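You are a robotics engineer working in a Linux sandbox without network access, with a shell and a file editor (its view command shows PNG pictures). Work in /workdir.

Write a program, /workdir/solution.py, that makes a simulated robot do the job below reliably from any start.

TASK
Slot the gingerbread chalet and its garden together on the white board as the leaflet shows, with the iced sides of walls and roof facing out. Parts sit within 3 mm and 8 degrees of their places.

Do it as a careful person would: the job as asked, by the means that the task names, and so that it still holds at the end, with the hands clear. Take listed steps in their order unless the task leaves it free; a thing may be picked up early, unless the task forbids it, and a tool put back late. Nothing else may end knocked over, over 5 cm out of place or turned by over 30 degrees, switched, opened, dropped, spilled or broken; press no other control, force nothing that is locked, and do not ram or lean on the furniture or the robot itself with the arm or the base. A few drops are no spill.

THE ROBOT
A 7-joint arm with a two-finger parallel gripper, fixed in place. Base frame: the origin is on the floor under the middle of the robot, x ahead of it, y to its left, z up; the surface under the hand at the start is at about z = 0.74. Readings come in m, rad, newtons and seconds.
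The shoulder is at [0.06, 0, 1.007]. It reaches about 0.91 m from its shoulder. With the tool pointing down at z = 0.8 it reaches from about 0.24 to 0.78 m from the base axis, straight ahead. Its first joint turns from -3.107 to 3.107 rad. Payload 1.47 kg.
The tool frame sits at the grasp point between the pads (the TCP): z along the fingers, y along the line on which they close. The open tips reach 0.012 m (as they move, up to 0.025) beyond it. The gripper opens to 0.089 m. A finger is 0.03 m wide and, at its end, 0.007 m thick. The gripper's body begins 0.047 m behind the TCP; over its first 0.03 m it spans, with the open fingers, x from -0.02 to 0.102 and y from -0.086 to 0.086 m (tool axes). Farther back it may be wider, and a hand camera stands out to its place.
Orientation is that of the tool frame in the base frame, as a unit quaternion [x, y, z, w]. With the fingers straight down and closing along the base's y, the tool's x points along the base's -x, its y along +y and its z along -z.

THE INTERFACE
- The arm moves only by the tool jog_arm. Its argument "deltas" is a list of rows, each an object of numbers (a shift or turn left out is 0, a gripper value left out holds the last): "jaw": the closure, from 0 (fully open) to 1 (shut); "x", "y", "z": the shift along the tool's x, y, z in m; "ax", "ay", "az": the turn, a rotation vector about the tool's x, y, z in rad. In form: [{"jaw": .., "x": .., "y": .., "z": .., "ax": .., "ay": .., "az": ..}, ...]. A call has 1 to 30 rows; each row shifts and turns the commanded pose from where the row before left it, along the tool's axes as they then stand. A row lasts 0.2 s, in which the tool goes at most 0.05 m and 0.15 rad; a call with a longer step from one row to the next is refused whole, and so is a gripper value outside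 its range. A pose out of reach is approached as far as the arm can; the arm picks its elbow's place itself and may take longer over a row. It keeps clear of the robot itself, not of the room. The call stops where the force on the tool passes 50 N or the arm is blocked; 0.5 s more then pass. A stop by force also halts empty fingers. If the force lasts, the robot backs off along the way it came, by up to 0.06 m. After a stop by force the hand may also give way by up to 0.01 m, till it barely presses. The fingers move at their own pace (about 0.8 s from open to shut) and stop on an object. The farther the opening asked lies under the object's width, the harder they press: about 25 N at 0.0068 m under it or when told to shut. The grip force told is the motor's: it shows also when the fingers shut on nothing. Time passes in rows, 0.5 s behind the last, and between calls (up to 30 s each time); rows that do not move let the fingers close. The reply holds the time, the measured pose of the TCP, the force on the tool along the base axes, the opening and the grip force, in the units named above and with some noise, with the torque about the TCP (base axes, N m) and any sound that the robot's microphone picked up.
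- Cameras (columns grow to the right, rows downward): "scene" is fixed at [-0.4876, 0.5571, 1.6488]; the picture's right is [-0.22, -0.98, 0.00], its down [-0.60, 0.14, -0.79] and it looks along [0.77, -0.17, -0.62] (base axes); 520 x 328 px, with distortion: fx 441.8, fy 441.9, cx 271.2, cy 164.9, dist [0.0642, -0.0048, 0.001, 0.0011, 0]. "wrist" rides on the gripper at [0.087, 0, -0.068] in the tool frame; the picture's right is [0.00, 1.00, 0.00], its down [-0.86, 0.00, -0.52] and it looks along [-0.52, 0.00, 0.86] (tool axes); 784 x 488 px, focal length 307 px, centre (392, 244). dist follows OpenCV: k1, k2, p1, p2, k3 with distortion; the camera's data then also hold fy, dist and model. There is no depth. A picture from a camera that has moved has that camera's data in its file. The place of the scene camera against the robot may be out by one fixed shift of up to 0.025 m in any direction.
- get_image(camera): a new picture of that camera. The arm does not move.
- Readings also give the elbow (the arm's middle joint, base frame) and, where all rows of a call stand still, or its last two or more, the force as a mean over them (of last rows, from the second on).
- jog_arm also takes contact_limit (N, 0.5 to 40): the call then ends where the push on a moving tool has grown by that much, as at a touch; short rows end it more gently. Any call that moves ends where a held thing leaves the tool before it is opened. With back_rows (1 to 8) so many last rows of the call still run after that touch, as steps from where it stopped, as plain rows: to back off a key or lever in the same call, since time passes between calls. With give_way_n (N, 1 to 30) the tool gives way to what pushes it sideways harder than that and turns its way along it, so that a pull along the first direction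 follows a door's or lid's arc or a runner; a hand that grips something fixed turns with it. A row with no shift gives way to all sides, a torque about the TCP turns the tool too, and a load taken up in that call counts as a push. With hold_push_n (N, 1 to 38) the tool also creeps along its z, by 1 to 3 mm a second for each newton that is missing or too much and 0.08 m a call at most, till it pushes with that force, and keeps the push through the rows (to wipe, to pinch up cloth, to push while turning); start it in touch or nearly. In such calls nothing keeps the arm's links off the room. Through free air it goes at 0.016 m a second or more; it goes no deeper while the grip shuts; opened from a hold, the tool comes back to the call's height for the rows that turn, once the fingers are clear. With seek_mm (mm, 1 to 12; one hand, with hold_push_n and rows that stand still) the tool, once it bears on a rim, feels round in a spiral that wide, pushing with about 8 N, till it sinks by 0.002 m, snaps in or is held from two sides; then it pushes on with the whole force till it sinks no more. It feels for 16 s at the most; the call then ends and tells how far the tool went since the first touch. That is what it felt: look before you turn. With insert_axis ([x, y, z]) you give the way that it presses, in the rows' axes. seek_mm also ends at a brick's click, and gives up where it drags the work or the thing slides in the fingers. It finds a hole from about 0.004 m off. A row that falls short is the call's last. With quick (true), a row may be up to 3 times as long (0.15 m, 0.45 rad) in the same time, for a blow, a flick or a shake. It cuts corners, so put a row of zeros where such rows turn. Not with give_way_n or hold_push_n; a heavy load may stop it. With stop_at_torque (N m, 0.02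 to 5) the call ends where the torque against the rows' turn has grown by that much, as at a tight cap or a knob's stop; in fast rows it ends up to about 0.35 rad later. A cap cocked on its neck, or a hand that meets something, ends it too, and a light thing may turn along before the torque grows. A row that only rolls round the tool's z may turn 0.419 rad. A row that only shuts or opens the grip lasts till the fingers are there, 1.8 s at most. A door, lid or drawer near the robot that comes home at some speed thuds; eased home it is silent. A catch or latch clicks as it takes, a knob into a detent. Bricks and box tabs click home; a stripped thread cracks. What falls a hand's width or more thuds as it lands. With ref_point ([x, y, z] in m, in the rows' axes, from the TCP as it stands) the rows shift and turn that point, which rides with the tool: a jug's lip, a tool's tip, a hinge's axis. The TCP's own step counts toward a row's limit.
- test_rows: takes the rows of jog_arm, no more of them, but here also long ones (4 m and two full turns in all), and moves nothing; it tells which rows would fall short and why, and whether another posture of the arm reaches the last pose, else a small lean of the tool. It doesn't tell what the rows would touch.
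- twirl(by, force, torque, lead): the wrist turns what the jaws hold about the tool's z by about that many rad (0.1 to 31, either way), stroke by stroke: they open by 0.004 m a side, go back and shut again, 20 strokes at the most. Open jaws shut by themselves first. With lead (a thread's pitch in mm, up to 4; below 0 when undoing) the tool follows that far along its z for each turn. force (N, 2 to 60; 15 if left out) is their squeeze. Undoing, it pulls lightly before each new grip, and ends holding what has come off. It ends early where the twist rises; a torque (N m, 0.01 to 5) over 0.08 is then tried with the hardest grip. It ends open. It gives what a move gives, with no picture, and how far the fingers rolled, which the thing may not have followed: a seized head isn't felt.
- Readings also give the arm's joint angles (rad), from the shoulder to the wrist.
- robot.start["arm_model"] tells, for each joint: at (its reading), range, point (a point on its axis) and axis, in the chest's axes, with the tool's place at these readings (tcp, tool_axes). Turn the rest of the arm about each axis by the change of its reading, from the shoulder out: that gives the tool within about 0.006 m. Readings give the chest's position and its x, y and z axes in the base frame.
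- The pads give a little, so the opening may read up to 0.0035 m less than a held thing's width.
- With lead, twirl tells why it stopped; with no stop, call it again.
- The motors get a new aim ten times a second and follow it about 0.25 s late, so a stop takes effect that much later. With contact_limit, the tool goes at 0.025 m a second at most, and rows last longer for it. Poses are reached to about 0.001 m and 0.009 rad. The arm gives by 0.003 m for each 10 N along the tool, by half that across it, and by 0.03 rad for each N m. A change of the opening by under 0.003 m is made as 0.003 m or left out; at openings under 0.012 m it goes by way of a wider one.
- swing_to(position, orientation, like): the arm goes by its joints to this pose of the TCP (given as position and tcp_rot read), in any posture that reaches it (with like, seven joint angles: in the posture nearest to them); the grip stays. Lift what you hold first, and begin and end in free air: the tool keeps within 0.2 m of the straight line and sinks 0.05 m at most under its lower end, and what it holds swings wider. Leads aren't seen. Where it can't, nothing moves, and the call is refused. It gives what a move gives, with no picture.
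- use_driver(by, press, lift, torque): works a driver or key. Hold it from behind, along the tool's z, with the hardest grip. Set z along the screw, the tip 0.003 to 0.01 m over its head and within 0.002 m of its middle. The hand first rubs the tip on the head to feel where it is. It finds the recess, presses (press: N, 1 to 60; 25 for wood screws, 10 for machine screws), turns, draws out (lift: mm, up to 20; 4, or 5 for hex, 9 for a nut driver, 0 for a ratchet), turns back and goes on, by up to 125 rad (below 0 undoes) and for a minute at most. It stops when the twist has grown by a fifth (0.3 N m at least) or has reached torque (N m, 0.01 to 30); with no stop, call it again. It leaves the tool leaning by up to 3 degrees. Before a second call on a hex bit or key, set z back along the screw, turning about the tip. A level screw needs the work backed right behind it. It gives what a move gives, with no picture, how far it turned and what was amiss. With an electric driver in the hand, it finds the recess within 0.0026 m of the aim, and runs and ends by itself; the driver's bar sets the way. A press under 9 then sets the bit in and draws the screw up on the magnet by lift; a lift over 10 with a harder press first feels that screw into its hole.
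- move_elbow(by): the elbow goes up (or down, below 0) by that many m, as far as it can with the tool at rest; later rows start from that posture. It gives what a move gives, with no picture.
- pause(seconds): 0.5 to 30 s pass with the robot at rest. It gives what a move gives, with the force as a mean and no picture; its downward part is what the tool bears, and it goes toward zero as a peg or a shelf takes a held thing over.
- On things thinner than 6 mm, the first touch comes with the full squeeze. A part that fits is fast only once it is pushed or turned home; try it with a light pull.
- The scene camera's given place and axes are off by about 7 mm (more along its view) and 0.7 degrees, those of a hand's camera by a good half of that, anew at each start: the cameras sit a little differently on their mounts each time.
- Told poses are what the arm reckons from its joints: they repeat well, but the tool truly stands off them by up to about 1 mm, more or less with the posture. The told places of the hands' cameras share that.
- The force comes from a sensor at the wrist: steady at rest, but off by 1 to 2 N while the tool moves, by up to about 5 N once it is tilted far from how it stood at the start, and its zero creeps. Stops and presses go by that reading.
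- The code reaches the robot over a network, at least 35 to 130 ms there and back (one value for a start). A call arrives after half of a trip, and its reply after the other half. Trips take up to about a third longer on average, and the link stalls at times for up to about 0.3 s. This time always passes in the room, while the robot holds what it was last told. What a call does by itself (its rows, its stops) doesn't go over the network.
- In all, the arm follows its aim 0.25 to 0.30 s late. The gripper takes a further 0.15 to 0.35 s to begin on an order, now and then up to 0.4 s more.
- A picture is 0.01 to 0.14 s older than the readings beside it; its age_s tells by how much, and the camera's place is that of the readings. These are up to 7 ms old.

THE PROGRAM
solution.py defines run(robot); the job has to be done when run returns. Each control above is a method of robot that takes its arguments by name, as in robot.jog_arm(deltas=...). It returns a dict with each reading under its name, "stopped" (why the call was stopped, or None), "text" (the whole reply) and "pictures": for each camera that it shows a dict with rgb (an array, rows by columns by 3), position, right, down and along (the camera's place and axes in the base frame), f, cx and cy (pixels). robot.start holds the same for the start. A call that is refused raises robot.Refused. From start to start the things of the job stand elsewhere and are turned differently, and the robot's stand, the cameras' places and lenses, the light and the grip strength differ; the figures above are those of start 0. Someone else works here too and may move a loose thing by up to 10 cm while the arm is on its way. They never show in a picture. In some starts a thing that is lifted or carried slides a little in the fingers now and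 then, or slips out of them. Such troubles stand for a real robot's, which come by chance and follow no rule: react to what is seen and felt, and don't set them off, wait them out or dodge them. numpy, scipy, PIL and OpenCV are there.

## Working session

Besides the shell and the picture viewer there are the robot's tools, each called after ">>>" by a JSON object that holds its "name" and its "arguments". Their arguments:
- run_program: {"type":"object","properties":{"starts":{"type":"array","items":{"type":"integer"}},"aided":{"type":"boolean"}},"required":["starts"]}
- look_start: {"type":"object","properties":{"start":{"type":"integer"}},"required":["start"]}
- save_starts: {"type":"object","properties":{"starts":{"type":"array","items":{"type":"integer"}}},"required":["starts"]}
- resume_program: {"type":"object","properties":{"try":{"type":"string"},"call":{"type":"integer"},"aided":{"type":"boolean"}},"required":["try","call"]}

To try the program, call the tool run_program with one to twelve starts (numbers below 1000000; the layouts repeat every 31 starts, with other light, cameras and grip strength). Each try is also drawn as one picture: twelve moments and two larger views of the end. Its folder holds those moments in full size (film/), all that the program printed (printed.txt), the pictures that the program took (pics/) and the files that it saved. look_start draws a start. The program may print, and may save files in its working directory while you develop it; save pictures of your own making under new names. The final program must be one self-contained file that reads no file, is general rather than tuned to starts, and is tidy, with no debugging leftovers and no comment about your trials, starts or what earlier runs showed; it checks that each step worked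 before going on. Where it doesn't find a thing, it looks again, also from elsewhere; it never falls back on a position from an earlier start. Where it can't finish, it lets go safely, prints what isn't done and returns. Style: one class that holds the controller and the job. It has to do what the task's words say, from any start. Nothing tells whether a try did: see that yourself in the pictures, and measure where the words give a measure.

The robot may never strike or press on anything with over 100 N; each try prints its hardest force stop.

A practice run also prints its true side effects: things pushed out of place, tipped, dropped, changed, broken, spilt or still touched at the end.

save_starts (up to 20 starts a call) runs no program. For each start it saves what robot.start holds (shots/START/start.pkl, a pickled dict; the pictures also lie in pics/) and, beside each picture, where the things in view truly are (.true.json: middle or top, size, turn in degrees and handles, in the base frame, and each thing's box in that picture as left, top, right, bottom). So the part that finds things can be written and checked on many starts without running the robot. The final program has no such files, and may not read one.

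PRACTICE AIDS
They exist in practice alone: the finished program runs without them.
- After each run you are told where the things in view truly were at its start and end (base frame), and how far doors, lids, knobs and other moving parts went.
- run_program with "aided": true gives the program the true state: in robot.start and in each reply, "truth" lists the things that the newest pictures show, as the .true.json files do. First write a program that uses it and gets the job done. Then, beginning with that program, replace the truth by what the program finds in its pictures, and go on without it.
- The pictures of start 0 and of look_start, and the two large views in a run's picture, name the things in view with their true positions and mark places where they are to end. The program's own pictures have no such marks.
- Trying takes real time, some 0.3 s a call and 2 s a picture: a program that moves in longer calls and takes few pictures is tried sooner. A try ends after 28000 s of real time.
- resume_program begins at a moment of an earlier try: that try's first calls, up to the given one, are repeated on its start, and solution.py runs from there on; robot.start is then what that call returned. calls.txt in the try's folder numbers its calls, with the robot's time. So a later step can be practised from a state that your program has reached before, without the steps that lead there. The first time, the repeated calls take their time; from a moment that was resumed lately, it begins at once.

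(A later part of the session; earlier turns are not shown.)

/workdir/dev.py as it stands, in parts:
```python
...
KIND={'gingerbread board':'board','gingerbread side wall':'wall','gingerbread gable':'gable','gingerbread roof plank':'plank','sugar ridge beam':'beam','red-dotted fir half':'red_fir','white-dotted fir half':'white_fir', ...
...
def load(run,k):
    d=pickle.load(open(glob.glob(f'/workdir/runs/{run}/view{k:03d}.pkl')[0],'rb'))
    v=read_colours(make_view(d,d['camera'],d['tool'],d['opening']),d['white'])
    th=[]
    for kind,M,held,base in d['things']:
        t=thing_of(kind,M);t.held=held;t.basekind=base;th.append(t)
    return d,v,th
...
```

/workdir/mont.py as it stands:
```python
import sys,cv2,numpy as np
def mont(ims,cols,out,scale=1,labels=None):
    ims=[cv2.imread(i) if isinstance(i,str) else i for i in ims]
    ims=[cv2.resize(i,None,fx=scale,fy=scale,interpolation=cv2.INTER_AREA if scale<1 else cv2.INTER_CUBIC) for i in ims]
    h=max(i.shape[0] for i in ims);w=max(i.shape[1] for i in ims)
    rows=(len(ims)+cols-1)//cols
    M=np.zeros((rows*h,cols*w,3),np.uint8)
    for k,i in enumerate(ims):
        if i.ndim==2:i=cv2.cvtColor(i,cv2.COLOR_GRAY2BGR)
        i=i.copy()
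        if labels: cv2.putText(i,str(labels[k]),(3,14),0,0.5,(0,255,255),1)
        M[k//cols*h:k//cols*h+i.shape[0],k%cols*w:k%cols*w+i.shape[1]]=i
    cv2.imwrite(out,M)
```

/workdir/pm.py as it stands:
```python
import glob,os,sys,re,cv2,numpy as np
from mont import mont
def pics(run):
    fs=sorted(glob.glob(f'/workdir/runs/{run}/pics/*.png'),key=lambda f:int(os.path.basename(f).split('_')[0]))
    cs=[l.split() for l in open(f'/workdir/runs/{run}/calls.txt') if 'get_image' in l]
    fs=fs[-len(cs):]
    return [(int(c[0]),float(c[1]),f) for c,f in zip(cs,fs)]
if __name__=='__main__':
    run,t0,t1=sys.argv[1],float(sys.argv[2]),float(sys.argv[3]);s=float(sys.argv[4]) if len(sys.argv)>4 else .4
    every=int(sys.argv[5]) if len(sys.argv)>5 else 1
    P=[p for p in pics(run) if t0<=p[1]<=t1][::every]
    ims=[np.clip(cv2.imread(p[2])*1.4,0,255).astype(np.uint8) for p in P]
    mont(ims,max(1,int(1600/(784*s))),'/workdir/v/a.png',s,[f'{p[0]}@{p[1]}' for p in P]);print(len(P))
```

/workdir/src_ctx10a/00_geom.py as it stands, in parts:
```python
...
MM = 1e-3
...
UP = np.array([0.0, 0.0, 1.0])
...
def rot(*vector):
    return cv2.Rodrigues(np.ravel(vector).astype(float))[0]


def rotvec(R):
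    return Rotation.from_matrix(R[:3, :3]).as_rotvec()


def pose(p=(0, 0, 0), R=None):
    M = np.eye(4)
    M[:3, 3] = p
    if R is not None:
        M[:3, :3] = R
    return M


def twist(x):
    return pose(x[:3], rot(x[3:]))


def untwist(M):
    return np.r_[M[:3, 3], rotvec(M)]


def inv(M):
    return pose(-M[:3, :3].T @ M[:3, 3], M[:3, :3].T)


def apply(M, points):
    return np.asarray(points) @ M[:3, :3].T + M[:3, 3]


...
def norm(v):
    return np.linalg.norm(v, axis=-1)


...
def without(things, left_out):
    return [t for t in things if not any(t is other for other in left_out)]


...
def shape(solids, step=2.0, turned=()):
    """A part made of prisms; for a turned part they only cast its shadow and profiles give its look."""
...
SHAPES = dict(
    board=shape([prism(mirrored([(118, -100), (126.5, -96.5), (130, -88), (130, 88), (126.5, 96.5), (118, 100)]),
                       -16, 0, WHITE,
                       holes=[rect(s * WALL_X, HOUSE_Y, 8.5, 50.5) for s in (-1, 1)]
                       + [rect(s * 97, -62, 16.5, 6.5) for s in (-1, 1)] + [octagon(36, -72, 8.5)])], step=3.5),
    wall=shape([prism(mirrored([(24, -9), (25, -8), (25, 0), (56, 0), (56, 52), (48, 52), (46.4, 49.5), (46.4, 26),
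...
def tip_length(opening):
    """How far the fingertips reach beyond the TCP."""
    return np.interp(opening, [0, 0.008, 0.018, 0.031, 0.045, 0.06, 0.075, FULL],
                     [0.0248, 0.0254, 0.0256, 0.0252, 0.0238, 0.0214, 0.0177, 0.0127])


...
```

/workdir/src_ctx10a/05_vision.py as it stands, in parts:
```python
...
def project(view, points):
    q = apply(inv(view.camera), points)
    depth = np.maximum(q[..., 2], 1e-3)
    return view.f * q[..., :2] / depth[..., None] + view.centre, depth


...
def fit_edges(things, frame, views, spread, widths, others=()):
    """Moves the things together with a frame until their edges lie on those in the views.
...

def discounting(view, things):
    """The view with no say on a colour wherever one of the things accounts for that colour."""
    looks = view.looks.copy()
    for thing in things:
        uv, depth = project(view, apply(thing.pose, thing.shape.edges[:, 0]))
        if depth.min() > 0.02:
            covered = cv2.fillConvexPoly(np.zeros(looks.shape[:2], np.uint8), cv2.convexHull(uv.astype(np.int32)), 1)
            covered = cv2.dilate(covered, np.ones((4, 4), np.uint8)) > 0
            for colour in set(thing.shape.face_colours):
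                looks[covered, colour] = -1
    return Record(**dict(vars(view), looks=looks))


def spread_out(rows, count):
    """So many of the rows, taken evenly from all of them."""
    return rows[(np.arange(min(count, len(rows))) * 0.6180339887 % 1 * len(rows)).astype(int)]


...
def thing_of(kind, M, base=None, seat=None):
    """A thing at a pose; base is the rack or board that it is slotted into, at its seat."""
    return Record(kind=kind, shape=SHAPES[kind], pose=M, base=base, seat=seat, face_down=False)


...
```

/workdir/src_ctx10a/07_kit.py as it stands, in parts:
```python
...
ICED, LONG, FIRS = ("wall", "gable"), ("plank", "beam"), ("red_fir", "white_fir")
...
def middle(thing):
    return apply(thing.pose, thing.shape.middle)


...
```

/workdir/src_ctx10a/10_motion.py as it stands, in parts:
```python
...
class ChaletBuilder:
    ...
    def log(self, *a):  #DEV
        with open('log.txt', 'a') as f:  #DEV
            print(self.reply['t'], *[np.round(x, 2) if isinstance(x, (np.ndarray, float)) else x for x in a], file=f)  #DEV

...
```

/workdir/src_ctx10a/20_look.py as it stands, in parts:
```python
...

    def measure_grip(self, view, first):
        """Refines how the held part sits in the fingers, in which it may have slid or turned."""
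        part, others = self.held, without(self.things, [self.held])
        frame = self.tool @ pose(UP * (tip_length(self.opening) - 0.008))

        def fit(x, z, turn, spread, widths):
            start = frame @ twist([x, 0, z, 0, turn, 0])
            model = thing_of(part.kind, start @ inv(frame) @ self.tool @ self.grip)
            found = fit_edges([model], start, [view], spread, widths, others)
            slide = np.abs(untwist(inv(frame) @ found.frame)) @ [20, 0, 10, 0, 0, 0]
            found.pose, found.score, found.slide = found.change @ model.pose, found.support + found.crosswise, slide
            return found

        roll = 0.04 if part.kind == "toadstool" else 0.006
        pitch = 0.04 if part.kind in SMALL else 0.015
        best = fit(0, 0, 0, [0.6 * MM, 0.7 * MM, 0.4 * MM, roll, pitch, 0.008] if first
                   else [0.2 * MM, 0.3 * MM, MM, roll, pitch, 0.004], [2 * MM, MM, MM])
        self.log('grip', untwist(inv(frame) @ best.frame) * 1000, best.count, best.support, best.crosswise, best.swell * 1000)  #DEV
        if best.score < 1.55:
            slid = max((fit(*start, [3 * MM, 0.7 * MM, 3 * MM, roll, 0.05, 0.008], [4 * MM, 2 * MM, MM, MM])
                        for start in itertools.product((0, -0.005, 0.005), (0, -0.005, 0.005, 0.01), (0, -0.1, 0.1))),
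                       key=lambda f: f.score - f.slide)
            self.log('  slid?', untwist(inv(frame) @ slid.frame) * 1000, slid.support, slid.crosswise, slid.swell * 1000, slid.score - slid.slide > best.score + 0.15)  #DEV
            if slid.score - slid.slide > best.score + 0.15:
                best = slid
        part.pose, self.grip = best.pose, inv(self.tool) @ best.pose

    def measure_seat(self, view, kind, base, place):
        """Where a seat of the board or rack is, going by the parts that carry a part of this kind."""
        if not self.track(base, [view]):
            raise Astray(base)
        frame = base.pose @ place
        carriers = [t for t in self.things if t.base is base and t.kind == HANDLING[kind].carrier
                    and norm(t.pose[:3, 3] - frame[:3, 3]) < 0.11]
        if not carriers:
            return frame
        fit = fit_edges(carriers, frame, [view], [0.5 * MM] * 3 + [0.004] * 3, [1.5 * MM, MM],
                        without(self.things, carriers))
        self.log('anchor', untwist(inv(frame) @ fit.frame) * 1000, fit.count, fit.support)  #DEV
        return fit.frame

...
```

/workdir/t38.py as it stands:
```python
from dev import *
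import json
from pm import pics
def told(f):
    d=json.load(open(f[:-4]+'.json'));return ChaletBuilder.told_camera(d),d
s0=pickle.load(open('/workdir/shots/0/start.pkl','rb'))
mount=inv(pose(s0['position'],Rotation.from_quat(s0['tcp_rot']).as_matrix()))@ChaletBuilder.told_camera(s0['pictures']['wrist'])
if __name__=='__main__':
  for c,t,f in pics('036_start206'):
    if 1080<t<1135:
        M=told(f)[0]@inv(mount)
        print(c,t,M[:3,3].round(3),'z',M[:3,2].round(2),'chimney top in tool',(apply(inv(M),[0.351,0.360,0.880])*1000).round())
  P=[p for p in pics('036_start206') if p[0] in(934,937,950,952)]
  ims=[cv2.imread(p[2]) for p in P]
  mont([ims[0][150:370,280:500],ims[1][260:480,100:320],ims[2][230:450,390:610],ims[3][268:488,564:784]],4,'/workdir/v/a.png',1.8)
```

View /workdir/v/a.png

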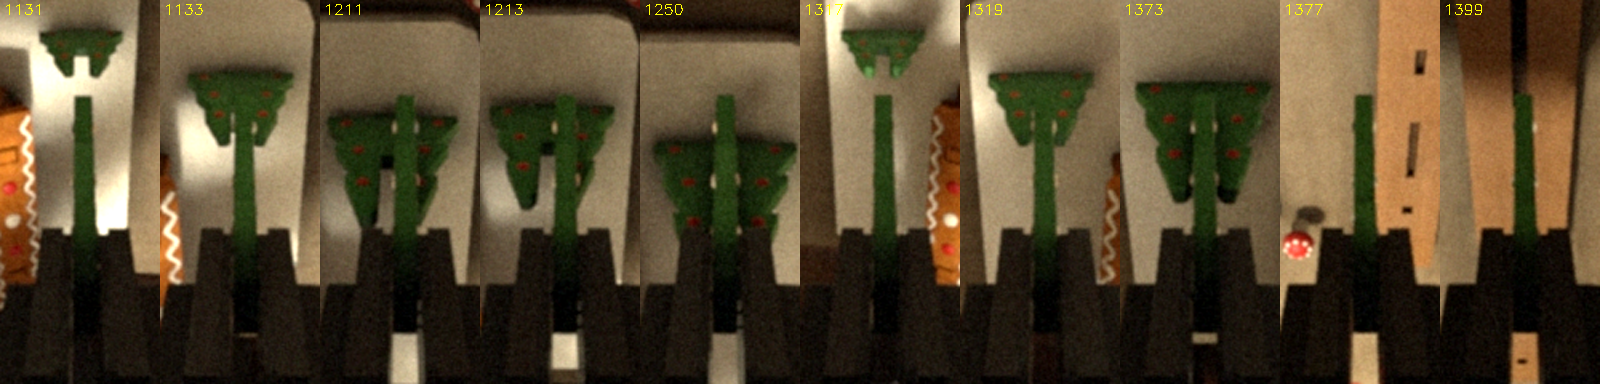

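```bash
cd /workdir; grep -h '#DEV$' src/*.py | cut -c1-220; sed -n '60,80p' dev.py; ls runs/031_start160 | sed 's/[0-9]\+/N/' | sort | uniq -c; du -sh runs; df -h . | tail -1
```

```text
                  swell=swell,  #DEV
            icing_on.last = np.percentile(blue, 93) / np.percentile(blue, 25)  #DEV
                self.log('EARLY', self.reply["stopped"], [l for l in self.reply["text"].split('\n') if 'reach' in l], self.joints, self.opening * 1000, self.squeeze)  #DEV
            self.log('  creep', left(self.tool) * 1000, (goal[:3, 3] - self.tool[:3, 3] - left(self.tool) * way) * 1000, load, self.squeeze, 'm' * ('mean force' in self.reply))  #DEV
            self.log('  swung', joints, self.joints, self.tool[:3, 3])  #DEV
        self.log('POSTURE', self.joints)  #DEV
    def log(self, *a):  #DEV
        with open('log.txt', 'a') as f:  #DEV
            print(self.reply['t'], *[np.round(x, 2) if isinstance(x, (np.ndarray, float)) else x for x in a], file=f)  #DEV
    def versus(self, thing):  #DEV
        names = dict(wall='side wall', gable='gable', plank='plank', beam='beam', red_fir='red-dot', white_fir='white-dot', chimney='chimney', toadstool='toadstool', board='board')  #DEV
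        true = [t for t in self.truth or [] if names.get(thing.kind, '?') in t['name']]  #DEV
        if not true: return '?'  #DEV
        t = min(true, key=lambda t: norm(middle(thing) - t['centre']))  #DEV
        return f"err {np.round((middle(thing) - t['centre']) * 1000, 1)} tilt {t['tilt']} yaw {t['yaw']}"  #DEV
        self.truth = reply.get('truth')  #DEV
        self.shots = getattr(self, 'shots', 0) + 1  #DEV
        __import__('pickle').dump(dict(rgb=view.rgb, f=view.f, cx=view.centre[0], cy=view.centre[1], camera=view.camera, tool=self.tool, opening=self.opening, white=self.white, truth=self.truth, things=[(t.kind, t.pose, 
        self.log('view', self.shots)  #DEV
                    self.log('board', score, [round(slot_darkness(M, view), 2) for M in ways])  #DEV
        self.log('calibrated', untwist(error) * 1000, misfit)  #DEV
        for t in self.things: self.log(t.kind, middle(t), self.versus(t))  #DEV
            self.log('  face down', part.face_down, getattr(icing_on, 'last', 0))  #DEV
            self.log('  confirm', root.kind, score, things and middle(things[-1]), things and things[-1].pose[2, :3], things and self.versus(things[-1]), root.base and root.base.kind)  #DEV
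                self.log('search', kind, score, place)  #DEV
                self.log('icing', part.kind, side, [(icing_on(part, s, views, without(self.things, [part]))[0], round(float(getattr(icing_on, 'last', 0)), 1)) for s in (-1, 1)])  #DEV
            self.log('track', kind, untwist(inv(frame) @ fit.frame) * 1000, fit.count, fit.support, there)  #DEV
        self.log('grip', untwist(inv(frame) @ best.frame) * 1000, best.count, best.support, best.crosswise, best.swell * 1000)  #DEV
            self.log('  slid?', untwist(inv(frame) @ slid.frame) * 1000, slid.support, slid.crosswise, slid.swell * 1000, slid.score - slid.slide > best.score + 0.15)  #DEV
        self.log('anchor', untwist(inv(frame) @ fit.frame) * 1000, fit.count, fit.support)  #DEV
        self.log('  misfit', part.kind, untwist(inv(frame) @ fit.frame) * 1000, fit.count, [round(float(f.support), 2) for f in fits], self.versus(thing_of(part.kind, frame)))  #DEV
            self.log('clasp', self.opening * 1000, self.squeeze, self.force)  #DEV
            self.log('hold?', self.opening * 1000, self.squeeze)  #DEV
            self.log('  pick', self.versus(part))  #DEV
            self.log('  held', self.versus(part), 'board', self.versus(plan.base), 'to go', untwist(inv(found @ plan.turn) @ part.pose) * 1000)  #DEV
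            self.log('  DOWN', part.kind, nudge * 1000, height * 1000, 'short', plan.short * 1000)  #DEV
        self.log('  PRESSED', felt * 1000)  #DEV
        self.log('DRAG', shift)  #DEV
        self.log('STOPOVER', plan and (plan[0].cost, plan[0].crowding, plan[0].width, plan[0].axis, plan[1][:3, 3]))  #DEV
        self.log('TURNOVER', plan and (plan[0].cost, plan[0].crowding, plan[1][:3, 3]))  #DEV
        self.log('PLAN', plan.take.part.kind, plan.cost, plan.short * 1000, untwist(plan.take.grip), plan.base.kind)  #DEV
        self.log('TROUBLE', trouble)  #DEV
                self.checkpoint()  #DEV
    def checkpoint(self):  #DEV
        __import__('pickle').dump({k: v for k, v in vars(self).items() if k not in ('robot', 'reply')}, open(f'state{self.reply["t"]:07.1f}.pkl', 'wb'))  #DEV
    v=read_colours(make_view(d,d['camera'],d['tool'],d['opening']),d['white'])
    th=[]
    for kind,M,held,base in d['things']:
        t=thing_of(kind,M);t.held=held;t.basekind=base;th.append(t)
    return d,v,th
def show(run,ks,s=2,crop=None,cols=2,model=True,gain=1.3):
    ims=[]
    for k in ks:
        d,v,th=load(run,k);im=overlay(v,th if model else [],s,gain,mask=False)
        if crop: im=im[int(crop[1]*s):int(crop[3]*s),int(crop[0]*s):int(crop[2]*s)]
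        ims.append(im)
    mont(ims,cols,'/workdir/v/a.png',1,labels=list(ks))
      1 calls.txt
      1 film
      1 film.png
      1 log.txt
      1 pics
      1 printed.txt
      1 solution.py
      6 stateN.0.pkl
      1 stateN.1.pkl
      2 stateN.2.pkl
      4 stateN.5.pkl
      3 stateN.6.pkl
      3 stateN.7.pkl
      1 stateN.8.pkl
      1 stateN.9.pkl
    138 viewN.pkl
16G	runs
/dev/vda        252G   18G   65G  22% /
```

```bash
cd /workdir; cat > t39.py <<'E'
import glob,re,collections,numpy as np
num=r'-?\d+\.?\d*(?:e-?\d+)?'
S=collections.defaultdict(list)
for f in sorted(glob.glob('runs/03[01]_start*/log.txt')+glob.glob('runs/028_start*/log.txt')):
    kind=None;rec=None
    for l in open(f):
        l=l.replace('np.float64','')
        w=l.split()
        if len(w)<2: continue
        if w[1]=='PLAN': kind=w[2]
        elif w[1]=='view': view=int(w[2])
        elif w[1]=='grip':
            x=list(map(float,re.findall(num,l)));rec=dict(run=f.split('/')[1],view=view,kind=kind,x=x[1:7],sup=x[8],cross=x[9],slid=None)
        elif w[1]=='slid?':
            x=list(map(float,re.findall(num,l)));rec['slid']=(x[1:7],x[7],x[8],w[-1]=='True')
        elif w[1]=='held' and rec:
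            x=list(map(float,re.findall(num,l)));rec['err']=x[1:4];rec['tilt']=x[4] if len(x)>4 else None;S[kind].append(rec);rec=None
for k,R in S.items():
    sc=np.array([r['sup']+r['cross'] for r in R]);acc=[r for r in R if r['slid'] and r['slid'][3]]
    print(k,len(R),'score pct',np.percentile(sc,[5,25,50,75]).round(2),'tried',sum(r['slid'] is not None for r in R),'accepted',len(acc),'|err|95',np.percentile([np.abs(r['err']) for r in R if len(r['err'])==3],95,axis=0).round(1))
    for r in acc: print('    ',r['run'],r['view'],r['sup'],r['cross'],np.round(r['slid'][0],0)[[0,2,4]],r['slid'][1:3],'err',r['err'],'tilt',r['tilt'])
import pickle;pickle.dump(dict(S),open('grips.pkl','wb'))
E
python3 t39.py
```

```text
wall 172 score pct [1.64 1.72 1.78 1.82] tried 1 accepted 0 |err|95 [1.1 1.1 1.4]
gable 160 score pct [1.39 1.55 1.63 1.73] tried 43 accepted 11 |err|95 [1.1 1.2 1.8]
     028_start4 38 0.81 0.51 [ 1. -1.  8.] (0.89, 0.66) err [-0.6, 0.9, 1.9] tilt 0.0
     030_start128 31 0.89 0.54 [2. 0. 0.] (0.0, 5.468) err [-2.0, 2.4, 1.5] tilt 0.0
     030_start128 33 0.81 0.49 [-2.  1. -3.] (0.93, 0.71) err [0.4, -0.0, 0.9] tilt 0.0
     031_start156 39 0.84 0.44 [ 1. -1.  5.] (0.9, 0.63) err [-0.2, 2.0, 1.3] tilt 0.0
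     031_start162 39 0.87 0.6 [ 1.  1. -3.] (0.88, 0.8) err [0.4, 0.1, 0.3] tilt 0.0
     031_start167 38 0.77 0.56 [-1.  1. -2.] (0.89, 0.69) err [1.0, -0.3, 0.2] tilt 0.0
     031_start169 32 0.8 0.56 [ 1. -1. 70.] (0.92, 0.75) err [-0.7, 3.5, 1.9] tilt 0.0
     031_start169 33 0.85 0.47 [  1.  -0. -25.] (0.86, 0.64) err [-1.2, 3.9, 1.2] tilt 4.0
     031_start169 34 0.81 0.26 [-2.  1. -7.] (0.88, 0.69) err [-1.0, 0.4, 1.0] tilt 0.0
     031_start169 42 0.82 0.48 [ 1. -1. -0.] (0.89, 0.67) err [-1.0, 0.2, 1.4] tilt 0.0
     031_start170 38 0.86 0.53 [ 1. -1.  9.] (0.92, 0.75) err [1.5, 0.4, 2.0] tilt 0.0
plank 331 score pct [1.69 1.79 1.85 1.89] tried 3 accepted 2 |err|95 [1.1 1.3 1.4]
     031_start155 68 0.62 0.45 [ 0.  3. -1.] (0.86, 0.95) err [0.2, -0.8, 0.4] tilt 28.0
     031_start156 43 0.68 0.43 [-0.  4. -4.] (0.92, 0.99) err [0.5, -0.1, 0.3] tilt 28.0
beam 78 score pct [1.75 1.84 1.88 1.93] tried 0 accepted 0 |err|95 [0.9 1.1 1.5]
chimney 123 score pct [1.56 1.69 1.79 1.9 ] tried 9 accepted 5 |err|95 [1.4 1.5 1.7]
     028_start4 85 0.11 0.08 [ -2.  -8. 125.] (0.8, 0.84) err [-2.2, 2.3, -0.1] tilt 29.0
     028_start4 86 0.67 0.72 [ 1. -0.  0.] (1.0, -0.98) err [-3.4, 3.2, -0.7] tilt 29.0
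     028_start4 87 0.53 0.47 [  1.  -5. -25.] (0.91, 0.88) err [-6.4, 5.4, -2.4] tilt 22.0
     030_start142 137 0.43 0.48 [-3. -0.  8.] (0.8, 0.66) err [-2.5, 1.4, 0.1] tilt 3.0
     030_start149 89 0.51 89.0 [  1.   1. -52.] (0.95, 0.78) err [0.3, -0.2, 1.1] tilt 1.0
red_fir 180 score pct [0.91 1.46 1.61 1.73] tried 68 accepted 16 |err|95 [1.4 1.6 4.9]
     030_start127 114 0.75 0.1 [  2.   4. -28.] (0.88, 0.77) err [-0.8, -0.0, 0.5] tilt 1.0
     030_start154 98 0.75 0.16 [ 4. 13. 11.] (0.97, 0.9) err [-0.2, 0.1, -0.3] tilt 1.0
     031_start155 98 0.71 0.16 [ -6.  -0. 112.] (0.8, 0.55) err [3.7, -3.2, 19.5] tilt 0.0
     031_start155 100 0.64 0.0 [ 7.  7. 11.] (0.85, 0.37) err [-3.8, 4.1, 10.8] tilt 3.0
     031_start155 101 0.86 0.42 [ 0.  6. -1.] (-1.0346, 2.0) err [-1.6, 2.4, 5.2] tilt 3.0
     031_start155 112 0.69 0.0 [  0.   4. -10.] (0.92, 0.79) err [0.3, 0.0, 1.2] tilt 0.0
     031_start162 143 0.71 0.05 [  0.   6. -20.] (0.89, 0.7) err [-0.0, 0.6, 1.2] tilt 0.0
     031_start162 149 0.72 0.11 [ 1. -5.  1.] (2.0, -0.29) err [1.0, 0.8, 9.3] tilt 1.0
     031_start162 152 0.79 0.37 [  -2.    9. -123.] (0.89, 0.74) err [-0.1, -0.5, -0.6] tilt 7.0
     031_start162 161 0.74 0.32 [  3.   1. -36.] (0.9, 0.67) err [1.0, 1.3, 3.7] tilt 1.0
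     031_start162 164 0.84 0.53 [-3. -0.  0.] (4.395, 1.0) err [-0.0, 0.5, 1.0] tilt 3.0
     031_start165 110 0.75 0.16 [-1. 11.  1.] (0.96, 0.82) err [0.8, -1.5, 0.9] tilt 0.0
     031_start165 120 0.81 0.33 [ -0.   3. -23.] (0.91, 0.68) err [-0.0, -0.7, 1.2] tilt 0.0
     031_start169 94 0.77 0.14 [-0. 11.  3.] (0.89, 0.52) err [-0.5, -0.5, 0.3] tilt 1.0
     031_start169 104 0.67 0.0 [  0.   6. -10.] (0.86, 0.73) err [-0.4, 0.4, 1.6] tilt 1.0
     031_start170 96 0.65 0.31 [ 0. -1. -3.] (-1.2637, 2.0) err [-1.5, -1.7, 4.2] tilt 0.0
white_fir 165 score pct [0.94 1.28 1.44 1.59] tried 115 accepted 27 |err|95 [4.2 4.1 4. ]
     028_start21 105 0.74 0.06 [  1.   4. -11.] (0.84, 0.71) err [1.6, 0.2, 2.9] tilt 1.0
     030_start126 111 0.78 0.29 [-2.  1.  6.] (0.83, 0.47) err [1.0, -1.4, -1.6] tilt 1.0
     030_start126 112 0.87 0.41 [  2.  -1. -32.] (0.92, 0.59) err [0.4, -0.2, -1.1] tilt 1.0
     030_start142 103 0.88 0.47 [  2.  -2. -35.] (0.93, 0.71) err [1.3, 1.7, 3.0] tilt 0.0
     030_start142 105 0.88 0.53 [-2.  2. 24.] (0.93, 0.76) err [-0.1, 0.5, 1.6] tilt 2.0
     030_start142 111 0.85 0.29 [  0.   4. -11.] (0.95, 0.76) err [0.3, -0.5, 0.1] tilt 0.0
     030_start149 118 0.89 0.53 [  2.  -2. -54.] (0.94, 0.71) err [1.7, 0.8, 4.0] tilt 1.0
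     030_start149 123 0.72 0.29 [  1.  -1. 140.] (0.7, 0.65) err [4.1, 3.9, 3.7] tilt 1.0
     030_start149 124 0.67 0.33 [ -1.   1. -66.] (0.75, 0.5) err [2.8, 1.7, 2.0] tilt 8.0
     030_start149 125 0.67 0.33 [-0. -0.  1.] (0.72, 0.71) err [4.2, 4.1, 2.8] tilt 8.0
     030_start149 126 0.6 0.28 [   4.    1. -151.] (0.8, 0.53) err [3.7, 4.0, 0.8] tilt 10.0
     030_start149 127 0.69 0.29 [-5.  1. -9.] (0.89, 0.47) err [0.7, -0.1, 1.2] tilt 10.0
     030_start154 108 0.86 0.59 [  3.  -5. -37.] (0.92, 0.82) err [1.1, 1.6, 4.6] tilt 1.0
     031_start156 103 0.64 0.12 [-5. -0.  0.] (-1.2991, 2.0) err [-8.0, -0.2, 4.8] tilt 0.0
     031_start156 104 0.69 0.2 [  5.   4. 115.] (0.81, 0.47) err [-0.0, -0.5, 0.2] tilt 7.0
     031_start156 112 0.84 0.41 [ 2. -0.  0.] (0.0, -3.349) err [2.1, -0.1, 3.0] tilt 1.0
     031_start156 113 0.64 0.24 [1. 0. 0.] (1.2269, 2.0) err [5.5, 0.0, 4.3] tilt 2.0
     031_start156 114 0.64 0.29 [  0.   0. -98.] (0.76, 0.47) err [4.7, 0.4, 3.1] tilt 5.0
     031_start156 115 0.65 0.18 [-3.  3.  7.] (0.79, 0.59) err [0.5, 0.5, 0.8] tilt 5.0
     031_start169 116 0.89 0.35 [ -0.   6. -13.] (0.9, 0.59) err [-0.1, 0.3, 2.4] tilt 1.0
     031_start170 107 0.85 0.41 [-0.  1. -2.] (1.7815, 2.0) err [-2.5, 3.9, 0.6] tilt 1.0
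     031_start170 108 0.71 0.38 [   4.   -4. -108.] (0.78, 0.69) err [-2.6, 4.7, 4.0] tilt 9.0
     031_start170 109 0.77 0.31 [-2.  0.  0.] (0.0, 1.3721) err [-3.7, 6.0, 3.2] tilt 9.0
     031_start170 111 0.73 0.38 [ 0. -0.  1.] (-1.86, 0.0) err [-5.3, 8.2, 3.1] tilt 11.0
     031_start170 115 0.84 0.38 [-3. -5. 39.] (0.89, 0.67) err [7.4, -6.1, 7.6] tilt 17.0
     031_start170 123 0.85 0.29 [  1.  -3. 100.] (0.9, 0.53) err [2.4, -2.1, -2.0] tilt 17.0
     031_start170 124 0.81 0.12 [  0.  -5. 134.] (0.86, 0.56) err [-0.2, 0.4, 4.0] tilt 12.0
toadstool 111 score pct [1.   1.49 1.64 1.74] tried 29 accepted 5 |err|95 [1.6 1.2 2.1]
     031_start155 139 0.72 0.73 [ 1. -4.  6.] (0.86, 0.89) err [-1.0, -1.2, 1.9] tilt 2.0
     031_start165 85 -0.01 30.0 [-0. -3.  4.] (3.583, 1.0) err [-0.0, 0.0, 0.6] tilt 1.0
     031_start169 141 0.67 0.76 [ 2. -1. -1.] (0.8, 0.9) err [-1.8, 0.6, 1.4] tilt 0.0
     031_start170 131 0.55 0.73 [  -2.    1. -122.] (0.69, 0.91) err [1.0, -3.0, 0.1] tilt 4.0
     031_start171 128 0.74 0.75 [ -3.   1. -39.] (0.86, 0.91) err [1.9, -3.3, -0.9] tilt 0.0
```

```bash
cd /workdir; cat > t40.py <<'E'
from dev import *
import re
# sequences of in-hand measurements of firs
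S=pickle.load(open('grips.pkl','rb'))
seqs=[]
for kind in FIRS:
    last=None
    for r in S[kind]:
        d=pickle.load(open(f"runs/{r['run']}/view{r['view']:03d}.pkl",'rb'))
        held=[t for t in d['things'] if t[2]]
        if not held or held[0][0]!=kind: continue
        M=held[0][1]
        T_=[t for t in d['truth'] or [] if KIND.get(t['name'])==kind]
        if not T_: continue
        t=min(T_,key=lambda t:norm(apply(M,SHAPES[kind].middle)-t['centre']))
        e=dict(run=r['run'],view=r['view'],kind=kind,centre=np.array(t['centre']),tilt=t['tilt'],tool=d['tool'],prior=inv(d['tool'])@M)
        if last is None or last['run']!=r['run'] or r['view']!=last['view']+1: seqs.append([])
        seqs[-1].append(e);last=e
pickle.dump(seqs,open('firseqs.pkl','wb'))
n=0
for s in seqs:
    g=s[0]['prior'];rows=[]
    for e in s:
        dc=(apply(inv(e['tool']),e['centre'])-apply(g,SHAPES[e['kind']].middle))*1000
        tilt=np.degrees(np.arccos((e['tool']@g)[2,2]))
        rows.append((dc[0],dc[2],e['tilt'],tilt))
    rows=np.array(rows)
    if np.abs(rows[:,:2]).max()>2.2 or np.abs(rows[:,2]-rows[:,3]).max()>2.5:
        n+=1;print(s[0]['run'],s[0]['view'],s[0]['kind'][0],' | '.join('%.1f %.1f t%d/%d'%tuple(r) for r in rows))
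print(n,'of',len(seqs))
E
python3 t40.py
```

```text
030_start127 114 r 1.9 4.8 t1/0 | 2.0 4.7 t1/1 | 1.2 4.4 t0/1
030_start149 104 r -0.5 2.3 t0/0 | -0.0 1.8 t1/0 | -0.3 1.4 t0/0
030_start154 96 r 0.9 0.1 t1/0 | 0.4 0.0 t0/0 | 4.1 12.8 t1/0
031_start155 98 r -0.1 19.2 t0/0 | -0.3 19.4 t7/6 | -2.0 17.4 t3/6 | -1.2 17.5 t3/6 | -2.2 16.3 t1/0 | -2.2 16.7 t0/1 | -2.5 15.9 t0/0
031_start155 112 r 0.3 5.0 t0/0
031_start162 143 r -0.2 7.0 t0/0 | 0.0 7.1 t1/0 | -0.1 7.2 t0/0
031_start162 149 r -0.7 4.8 t1/0 | -0.6 4.3 t6/8 | -1.2 4.8 t7/7 | -1.3 4.0 t7/7 | -0.8 4.7 t0/0
031_start162 161 r 0.6 4.2 t1/0 | 0.3 3.6 t3/1 | 0.3 4.1 t2/1 | 0.2 3.8 t3/1 | 0.1 3.1 t0/0
031_start165 110 r 0.5 11.5 t0/0 | 0.8 10.4 t1/0 | 0.2 11.3 t0/0 | 0.4 11.4 t1/0 | -0.2 10.1 t2/1 | 0.0 9.9 t2/1 | -0.0 10.1 t0/0
031_start165 120 r -0.7 4.2 t0/0 | -0.6 4.8 t1/1 | -0.6 5.2 t0/0
031_start169 94 r 0.1 10.9 t1/0 | -0.4 11.2 t1/0 | 0.1 10.8 t1/0 | -0.3 11.2 t1/1 | -0.1 10.5 t1/1 | 0.1 11.0 t1/1 | -0.2 10.0 t0/1
031_start169 104 r 0.5 7.4 t1/0 | 0.4 7.2 t1/0 | 1.0 7.4 t0/0
028_start21 104 w -1.4 1.1 t1/0 | -1.2 7.3 t1/0 | -0.3 6.7 t1/1
030_start133 130 w -0.7 2.2 t0/0 | -0.9 2.5 t0/0 | -1.1 1.5 t0/0
030_start142 109 w 0.6 0.6 t1/0 | 0.9 1.0 t0/0 | 0.4 4.3 t0/0
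030_start149 122 w -0.3 2.3 t1/0 | -0.9 2.4 t1/0 | -0.6 2.6 t8/7 | -0.4 2.9 t8/7 | -0.5 2.1 t10/9 | -0.3 2.2 t10/10 | -0.6 2.7 t1/0
031_start169 116 w -0.6 8.4 t1/1 | -0.7 8.3 t0/0 | -0.8 7.3 t0/0
031_start170 100 w -0.7 1.8 t1/0 | -1.2 2.4 t1/1 | -0.2 1.6 t1/1
031_start170 123 w 7.0 -4.8 t17/0 | 7.3 -4.8 t12/5 | 7.1 -4.4 t4/13
19 of 100
```

```bash
cd /workdir; python3 - <<'E'
exec(open('ed.py').read())
import re
s=open('src/20_look.py').read()
i=s.index('    def measure_grip');j=s.index('    def measure_seat')
open('old_grip.txt','w').write(s[i:j])
print(s[i:j])
s=open('src/05_vision.py').read()
i=s.index('def discounting');j=s.index('def spread_out');print(s[i:j])
E
cat ed.py
cat > t41.py <<'E'
from dev import *
S=pickle.load(open('grips.pkl','rb'))
out={}
for kind in S:
    last=None;seqs=[]
    for r in S[kind]:
        d=pickle.load(open(f"runs/{r['run']}/view{r['view']:03d}.pkl",'rb'))
        held=[t for t in d['things'] if t[2]]
        if not held or held[0][0]!=kind: continue
        M=held[0][1]
        T_=[t for t in d['truth'] or [] if KIND.get(t['name'])==kind]
        if not T_: continue
        t=min(T_,key=lambda t:norm(apply(M,SHAPES[kind].middle)-t['centre']))
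        e=dict(run=r['run'],view=r['view'],kind=kind,centre=np.array(t['centre']),tilt=t['tilt'],tool=d['tool'],prior=inv(d['tool'])@M)
        if last is None or last['run']!=r['run'] or r['view']!=last['view']+1: seqs.append([])
        seqs[-1].append(e);last=e
    out[kind]=seqs;n=0
    if kind in FIRS: continue
    for s in seqs:
        g=s[0]['prior'];rows=[]
        for e in s:
            dc=(apply(inv(e['tool']),e['centre'])-apply(g,SHAPES[e['kind']].middle))*1000
            rows.append((dc[0],dc[2],e['tilt'],np.degrees(np.arccos((e['tool']@g)[2,2]))))
        rows=np.array(rows)
        if np.abs(rows[:,:2]).max()>3 or np.abs(rows[:,2]-rows[:,3]).max()>2.5:
            n+=1;print(' ',s[0]['run'],s[0]['view'],' | '.join('%.1f %.1f t%d/%d'%tuple(r) for r in rows[:5]))
    print(kind,n,'of',len(seqs))
pickle.dump(out,open('seqs.pkl','wb'))
E
python3 t41.py
```

```text
    def measure_grip(self, view, first):
        """Refines how the held part sits in the fingers, in which it may have slid or turned."""
        part, others = self.held, without(self.things, [self.held])
        frame = self.tool @ pose(UP * (tip_length(self.opening) - 0.008))

        def fit(x, z, turn, spread, widths):
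            start = frame @ twist([x, 0, z, 0, turn, 0])
            model = thing_of(part.kind, start @ inv(frame) @ self.tool @ self.grip)
            found = fit_edges([model], start, [view], spread, widths, others)
            slide = np.abs(untwist(inv(frame) @ found.frame)) @ [20, 0, 10, 0, 0, 0]
            found.pose, found.score, found.slide = found.change @ model.pose, found.support + found.crosswise, slide
            return found

        roll = 0.04 if part.kind == "toadstool" else 0.006
        pitch = 0.04 if part.kind in SMALL else 0.015
        best = fit(0, 0, 0, [0.6 * MM, 0.7 * MM, 0.4 * MM, roll, pitch, 0.008] if first
                   else [0.2 * MM, 0.3 * MM, MM, roll, pitch, 0.004], [2 * MM, MM, MM])
        self.log('grip', untwist(inv(frame) @ best.frame) * 1000, best.count, best.support, best.crosswise, best.swell * 1000)  #DEV
        if best.score < 1.55:
            slid = max((fit(*start, [3 * MM, 0.7 * MM, 3 * MM, roll, 0.05, 0.008], [4 * MM, 2 * MM, MM, MM])
                        for start in itertools.product((0, -0.005, 0.005), (0, -0.005, 0.005, 0.01), (0, -0.1, 0.1))),
                       key=lambda f: f.score - f.slide)
            self.log('  slid?', untwist(inv(frame) @ slid.frame) * 1000, slid.support, slid.crosswise, slid.swell * 1000, slid.score - slid.slide > best.score + 0.15)  #DEV
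            if slid.score - slid.slide > best.score + 0.15:
                best = slid
        part.pose, self.grip = best.pose, inv(self.tool) @ best.pose


def discounting(view, things):
    """The view with no say on a colour wherever one of the things accounts for that colour."""
    looks = view.looks.copy()
    for thing in things:
        uv, depth = project(view, apply(thing.pose, thing.shape.edges[:, 0]))
        if depth.min() > 0.02:
            covered = cv2.fillConvexPoly(np.zeros(looks.shape[:2], np.uint8), cv2.convexHull(uv.astype(np.int32)), 1)
            covered = cv2.dilate(covered, np.ones((4, 4), np.uint8)) > 0
            for colour in set(thing.shape.face_colours):
                looks[covered, colour] = -1
    return Record(**dict(vars(view), looks=looks))



def sub(f,a,b):
    s=open('/workdir/src/'+f).read();assert s.count(a)==1,(f,a,s.count(a));open('/workdir/src/'+f,'w').write(s.replace(a,b))
def cut(f,a,b,new):
    s=open('/workdir/src/'+f).read();assert s.count(a)==1,(f,a,s.count(a));i=s.index(a);j=s.index(b,i) if b else len(s);open('/workdir/src/'+f,'w').write(s[:i]+new+s[j:])
wall 0 of 52
  031_start169 32 -1.0 1.2 t0/0 | -1.0 0.4 t4/3 | 0.3 0.7 t0/2 | 0.3 -0.0 t0/2 | 0.5 0.2 t0/2
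gable 1 of 52
  030_start132 47 0.9 3.2 t28/27 | 0.6 2.7 t28/27 | 0.7 2.5 t28/27
  030_start133 64 -0.0 3.6 t28/28 | -0.7 3.5 t28/28 | -0.1 3.2 t29/28
  030_start133 85 -1.6 5.6 t37/28 | -1.9 5.0 t37/28 | -1.3 5.2 t36/29
  031_start155 68 0.9 4.0 t28/28 | 0.0 3.8 t28/28 | 0.3 1.7 t28/28
  031_start156 43 -1.0 4.2 t28/27 | -0.1 4.4 t28/27
  031_start162 95 -0.0 3.0 t28/27 | -0.1 2.5 t28/27 | -0.0 2.7 t28/28
  031_start165 56 -0.4 -0.4 t28/28 | -0.7 0.2 t28/28 | -1.1 -1.8 t31/28 | -0.3 -1.6 t31/28 | 0.0 -3.4 t28/27
plank 7 of 106
  030_start132 86 1.2 0.8 t4/0 | 0.4 1.2 t3/0 | 0.8 0.5 t1/0
beam 1 of 26
  028_start4 79 0.8 0.4 t1/0 | 0.9 0.4 t2/1 | 0.0 -0.0 t5/2 | 0.4 -0.6 t5/3 | -0.2 -1.1 t8/5
chimney 1 of 37
  031_start166 127 -0.4 -0.6 t0/0 | 0.3 -0.4 t0/0 | -0.2 -3.2 t1/1
  031_start170 129 -0.1 -0.2 t1/0 | -0.5 -0.3 t2/1 | -1.4 -1.1 t4/0
toadstool 2 of 37
```

```bash
cd /workdir; cat > t42.py <<'E'
from dev import *
import sys
SEQ=pickle.load(open('seqs.pkl','rb'))
def covered(view, thing):
    uv, depth = project(view, apply(thing.pose, thing.shape.edges[:, 0]))
    mask = np.zeros(view.seen.shape, np.uint8)
    if depth.min() > 0.02:
        cv2.fillConvexPoly(mask, cv2.convexHull(uv.astype(np.int32)), 1)
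    return cv2.dilate(mask, np.ones((4, 4), np.uint8)) > 0
def make(mask,slide,p_local,x_first=.6,gain=.15,thr=1.55,xs=1.0,zfirst=.4):
    def measure_grip(self, view, first):
        part, others = self.held, without(self.things, [self.held])
        frame = self.tool @ pose(UP * (tip_length(self.opening) - 0.008))
        if slide: frame=frame@pose(R=rot(0,np.arctan2(-self.tool[2,0],-self.tool[2,2]),0))
        if mask:
            seen=view.seen.copy()
            for t in others:
                if t.kind in FIRS: seen&=~covered(view,t)
            view=Record(**dict(vars(view),seen=seen))
        def fit(x, z, turn, spread, widths):
            start = frame @ twist([x, 0, z, 0, turn, 0])
            model = thing_of(part.kind, start @ inv(frame) @ self.tool @ self.grip)
            found = fit_edges([model], start, [view], spread, widths, others)
            slide = np.abs(untwist(inv(frame) @ found.frame)) @ [20, 0, 10, 0, 0, 0]
            found.pose, found.score, found.slide = found.change @ model.pose, found.support + found.crosswise, slide
            return found
        roll=.006;pitch=p_local
        best = fit(0, 0, 0, [x_first * MM, 0.7 * MM, zfirst * MM, roll, pitch, 0.008] if first
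                   else [0.2 * MM, 0.3 * MM, MM, roll, pitch, 0.004], [2 * MM, MM, MM])
        if best.score < thr:
            if slide: c=(fit(0,z*MM,0,[xs*MM,.7*MM,3*MM,roll,pitch,.008],[2*MM,MM,MM]) for z in range(-8,21,4))
            else: c=(fit(*start, [3 * MM, 0.7 * MM, 3 * MM, roll, 0.05, 0.008], [4 * MM, 2 * MM, MM, MM])
                        for start in itertools.product((0, -0.005, 0.005), (0, -0.005, 0.005, 0.01), (0, -0.1, 0.1)))
            slid=max(c,key=lambda f: f.score - f.slide)
            if slid.score - slid.slide > best.score + gain: best = slid
        part.pose, self.grip = best.pose, inv(self.tool) @ best.pose
    return measure_grip
def evaluate(kind,variants,verbose=()):
    E={k:[] for k in variants}
    for s in SEQ[kind]:
        if s[0]['tilt']>6: continue
        V=[load(e['run'],e['view']) for e in s]
        for name,f in variants.items():
            me=Record(grip=s[0]['prior'].copy());rows=[]
            for i,(e,(d,v,th)) in enumerate(zip(s,V)):
                me.things=th;me.held=[t for t in th if t.held][0];me.tool=d['tool'];me.opening=d['opening'];me.held.pose=me.tool@me.grip
                f(me,v,i==0)
                err=(middle(me.held)-e['centre'])@me.held.pose[:3,:3]*1000
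                turn=rotvec(inv(s[0]['prior'])@me.grip)
                rows.append((*err,turn[1]*1000,turn[0]*1000,i))
            E[name]+=rows;rows=np.array(rows)
            if name in verbose and (np.abs(rows[:,0]).max()>2 or np.abs(rows[:,2]).max()>3.5): print('   ',name,s[0]['run'],s[0]['view'],' | '.join('%.1f %.1f p%d'%tuple(r[[0,2,3]]) for r in rows))
    for name,r in E.items():
        r=np.array(r);k=r[:,5]>0
        print(kind,name,'rms',np.sqrt((r[k,:5]**2).mean(0)).round(2),'p95',np.percentile(np.abs(r[k,:5]),95,axis=0).round(1),'max',np.abs(r[k,:5]).max(0).round(1),flush=True)
if __name__=='__main__':
    evaluate(sys.argv[1],dict(old=make(0,0,.015),slide=make(0,1,.015,xs=.6),slide4=make(0,1,.004,xs=.6),mask4=make(1,1,.004,xs=.6),mask4x=make(1,1,.004,x_first=.3,xs=.3,zfirst=1)),verbose=('mask4x',))
E
export OMP_NUM_THREADS=1; (timeout 570 python3 t42.py white_fir > o1.txt 2>&1 &  timeout 570 python3 t42.py red_fir > o2.txt 2>&1; wait); cat o1.txt o2.txt
```

```text
    mask4x 030_start149 116 -0.8 1.5 p-1 | -0.5 1.4 p-1 | -1.2 5.4 p-1
    mask4x 031_start156 102 0.8 1.3 p0 | 0.2 -4.9 p0 | 0.9 -5.2 p0 | 2.0 1.7 p0 | 1.1 6.2 p0 | 1.3 6.1 p0 | 1.9 5.6 p0
    mask4x 031_start166 119 -1.1 2.3 p0 | -0.9 2.4 p0 | -1.3 4.1 p0 | -0.7 2.8 p-2 | -1.8 6.0 p-2
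    mask4x 031_start169 116 -0.7 5.1 p0 | -0.8 4.9 p0 | -0.7 2.0 p-2
    mask4x 031_start170 106 -0.2 1.7 p2 | 0.2 1.9 p2 | 2.9 -16.3 p1 | 3.1 -16.3 p1 | 5.5 -28.0 p2 | 5.4 -27.1 p2 | 4.1 -22.2 p2 | 4.1 -24.3 p3 | 4.5 -24.4 p2 | 6.5 -31.4 p2
white_fir old rms [ 2.81  0.48  1.65 75.25  5.84] p95 [  7.6   0.9   3.6 187.4  12.4] max [ 10.    1.2   4.7 307.6  13.5]
white_fir slide rms [ 0.64  0.47  1.56 11.72  6.1 ] p95 [ 1.   0.9  2.2 22.3 13. ] max [ 3.8  1.2 11.1 38.9 14.9]
white_fir slide4 rms [0.67 0.47 1.76 2.53 6.14] p95 [ 1.   0.9  2.4  4.6 12.8] max [ 3.7  1.2 11.3  8.7 14.8]
white_fir mask4 rms [0.95 0.46 4.58 1.53 5.4 ] p95 [ 1.9  0.8  7.5  2.9 11.4] max [ 4.7  1.2 26.2  3.4 12.7]
white_fir mask4x rms [1.39 0.46 6.68 1.83 5.42] p95 [ 3.4  0.8 18.1  3.2 11.5] max [ 6.5  1.2 31.4  3.8 13. ]
    mask4x 031_start155 98 0.0 1.0 p-1 | -0.1 1.1 p-2 | -2.1 -4.3 p-2 | -0.7 1.8 p-2 | -1.6 3.6 p-2 | -1.6 4.1 p-2 | -1.9 3.7 p-3
    mask4x 031_start162 161 1.4 -2.7 p0 | 0.9 -3.5 p-1 | 1.1 -2.9 p-1 | 0.9 -3.3 p-1 | 0.7 -0.9 p-1
    mask4x 031_start170 94 0.0 1.8 p0 | 0.3 1.7 p-2 | 0.4 10.9 p-2
red_fir old rms [ 1.01  0.48  2.72 28.31  4.16] p95 [ 2.4  0.9  5.1 35.1  8.9] max [  5.7   1.4  20.5 140.   15. ]
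red_fir slide rms [ 0.69  0.48  1.24 11.82  4.21] p95 [ 1.3  0.9  2.  24.3  8.9] max [ 2.2  1.5  4.7 32.5 14.4]
red_fir slide4 rms [0.66 0.48 1.03 2.55 3.96] p95 [1.3 0.9 2.  4.6 8. ] max [ 1.7  1.5  3.8 10.1 14.2]
red_fir mask4 rms [0.65 0.48 1.11 2.45 4.08] p95 [1.3 0.9 2.  4.5 9.3] max [ 1.5  1.5  4.3 10.  14.2]
red_fir mask4x rms [0.65 0.48 1.58 2.54 4.01] p95 [1.2 0.9 3.2 4.5 8.6] max [ 2.1  1.5 10.9  7.5 13.9]
```

```bash
cd /workdir; cat > t43.py <<'E'
from t42 import *
for k in sys.argv[1:]:
    if k in FIRS: evaluate(k,dict(s4=make(0,1,.004,xs=.6),s4g=make(0,1,.004,xs=.6,gain=.25),s6=make(0,1,.004,xs=.6,zfirst=1),s4t=make(0,1,.004,xs=.6,thr=1.3)),verbose=('s4',))
    else: evaluate(k,dict(old=make(0,0,.015),s15=make(0,1,.015,xs=.6),s4=make(0,1,.004,xs=.6),s8x=make(0,1,.008,xs=1.5)),verbose=('s4',))
E
export OMP_NUM_THREADS=1; (timeout 570 python3 t43.py white_fir wall > o1.txt 2>&1 &  timeout 570 python3 t43.py red_fir gable > o2.txt 2>&1; wait); cat o1.txt o2.txt
```

```text
    s4 031_start166 119 -1.0 2.0 p0 | -0.8 2.4 p0 | -1.2 2.4 p-1 | -1.2 6.7 p0 | -2.2 7.1 p-1
    s4 031_start170 106 -0.5 1.2 p1 | -0.1 1.6 p1 | -0.7 1.8 p1 | -0.4 1.4 p1 | -0.4 1.3 p1 | -0.2 0.8 p1 | -0.2 1.3 p1 | -0.6 1.1 p0 | -0.2 1.0 p-1 | 3.7 -11.3 p-2
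white_fir s4 rms [0.67 0.47 1.76 2.53 6.14] p95 [ 1.   0.9  2.4  4.6 12.8] max [ 3.7  1.2 11.3  8.7 14.8]
white_fir s4g rms [0.57 0.47 1.42 2.27 6.13] p95 [ 1.   0.9  2.3  4.  12.8] max [ 2.2  1.2  7.1  4.8 14.8]
white_fir s6 rms [0.59 0.47 1.41 2.45 6.07] p95 [ 1.   0.9  2.4  4.3 12.8] max [ 2.3  1.2  7.2  8.7 14.7]
white_fir s4t rms [0.67 0.47 1.76 2.54 6.14] p95 [ 1.   0.9  2.4  4.6 12.8] max [ 3.7  1.2 11.3  8.7 14.8]
    s4 031_start166 27 0.0 1.3 p0 | -0.1 0.6 p0 | 0.2 0.6 p0 | -0.4 1.0 p-1 | -0.6 3.6 p0 | -0.7 3.4 p1 | -0.6 3.2 p2
wall old rms [0.65 0.46 0.82 6.82 5.61] p95 [1.2 0.8 1.6 9.3 9.9] max [ 1.6  1.3  2.  33.3 10.7]
wall s15 rms [0.65 0.46 0.82 6.83 5.6 ] p95 [1.2 0.9 1.6 9.3 9.9] max [ 1.6  1.3  2.  33.3 10.6]
wall s4 rms [0.64 0.46 0.96 2.42 5.6 ] p95 [ 1.2  0.9  1.9  4.2 10. ] max [ 1.6  1.3  3.6  8.7 10.7]
wall s8x rms [0.64 0.46 0.81 5.32 5.6 ] p95 [1.2 0.8 1.6 8.1 9.8] max [ 1.6  1.3  2.  30.  10.7]
    s4 031_start162 161 1.6 -2.9 p0 | 1.1 -3.8 p0 | 0.6 0.1 p0 | 0.4 -0.1 p1 | 0.2 -0.5 p1
red_fir s4 rms [0.66 0.48 1.03 2.55 3.96] p95 [1.3 0.9 2.  4.6 8. ] max [ 1.7  1.5  3.8 10.1 14.2]
red_fir s4g rms [0.66 0.48 1.07 2.51 3.97] p95 [1.3 0.9 2.1 4.6 8. ] max [ 1.7  1.5  3.8  9.3 14.2]
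red_fir s6 rms [0.64 0.48 1.11 2.43 3.97] p95 [1.3 0.9 2.  4.3 8.2] max [ 1.7  1.5  5.3 10.1 14.2]
red_fir s4t rms [0.66 0.48 1.03 2.55 3.96] p95 [1.3 0.9 2.  4.6 8. ] max [ 1.7  1.5  3.8 10.1 14.2]
gable old rms [ 0.77  0.54  0.98 11.55  2.72] p95 [ 1.4  1.   1.8 27.6  5.5] max [ 3.9  1.3  2.3 45.6  8.7]
gable s15 rms [0.61 0.54 0.93 9.1  2.73] p95 [ 1.2  1.   1.7 16.7  5.7] max [ 1.4  1.3  2.1 38.7  8.7]
gable s4 rms [0.57 0.54 0.95 2.31 2.61] p95 [1.2 1.1 1.7 4.5 5.8] max [1.5 1.4 2.5 6.2 8.8]
gable s8x rms [0.61 0.54 1.03 5.57 2.65] p95 [ 1.2  1.1  1.9 10.6  5.8] max [ 1.5  1.3  2.9 21.   8.7]
```

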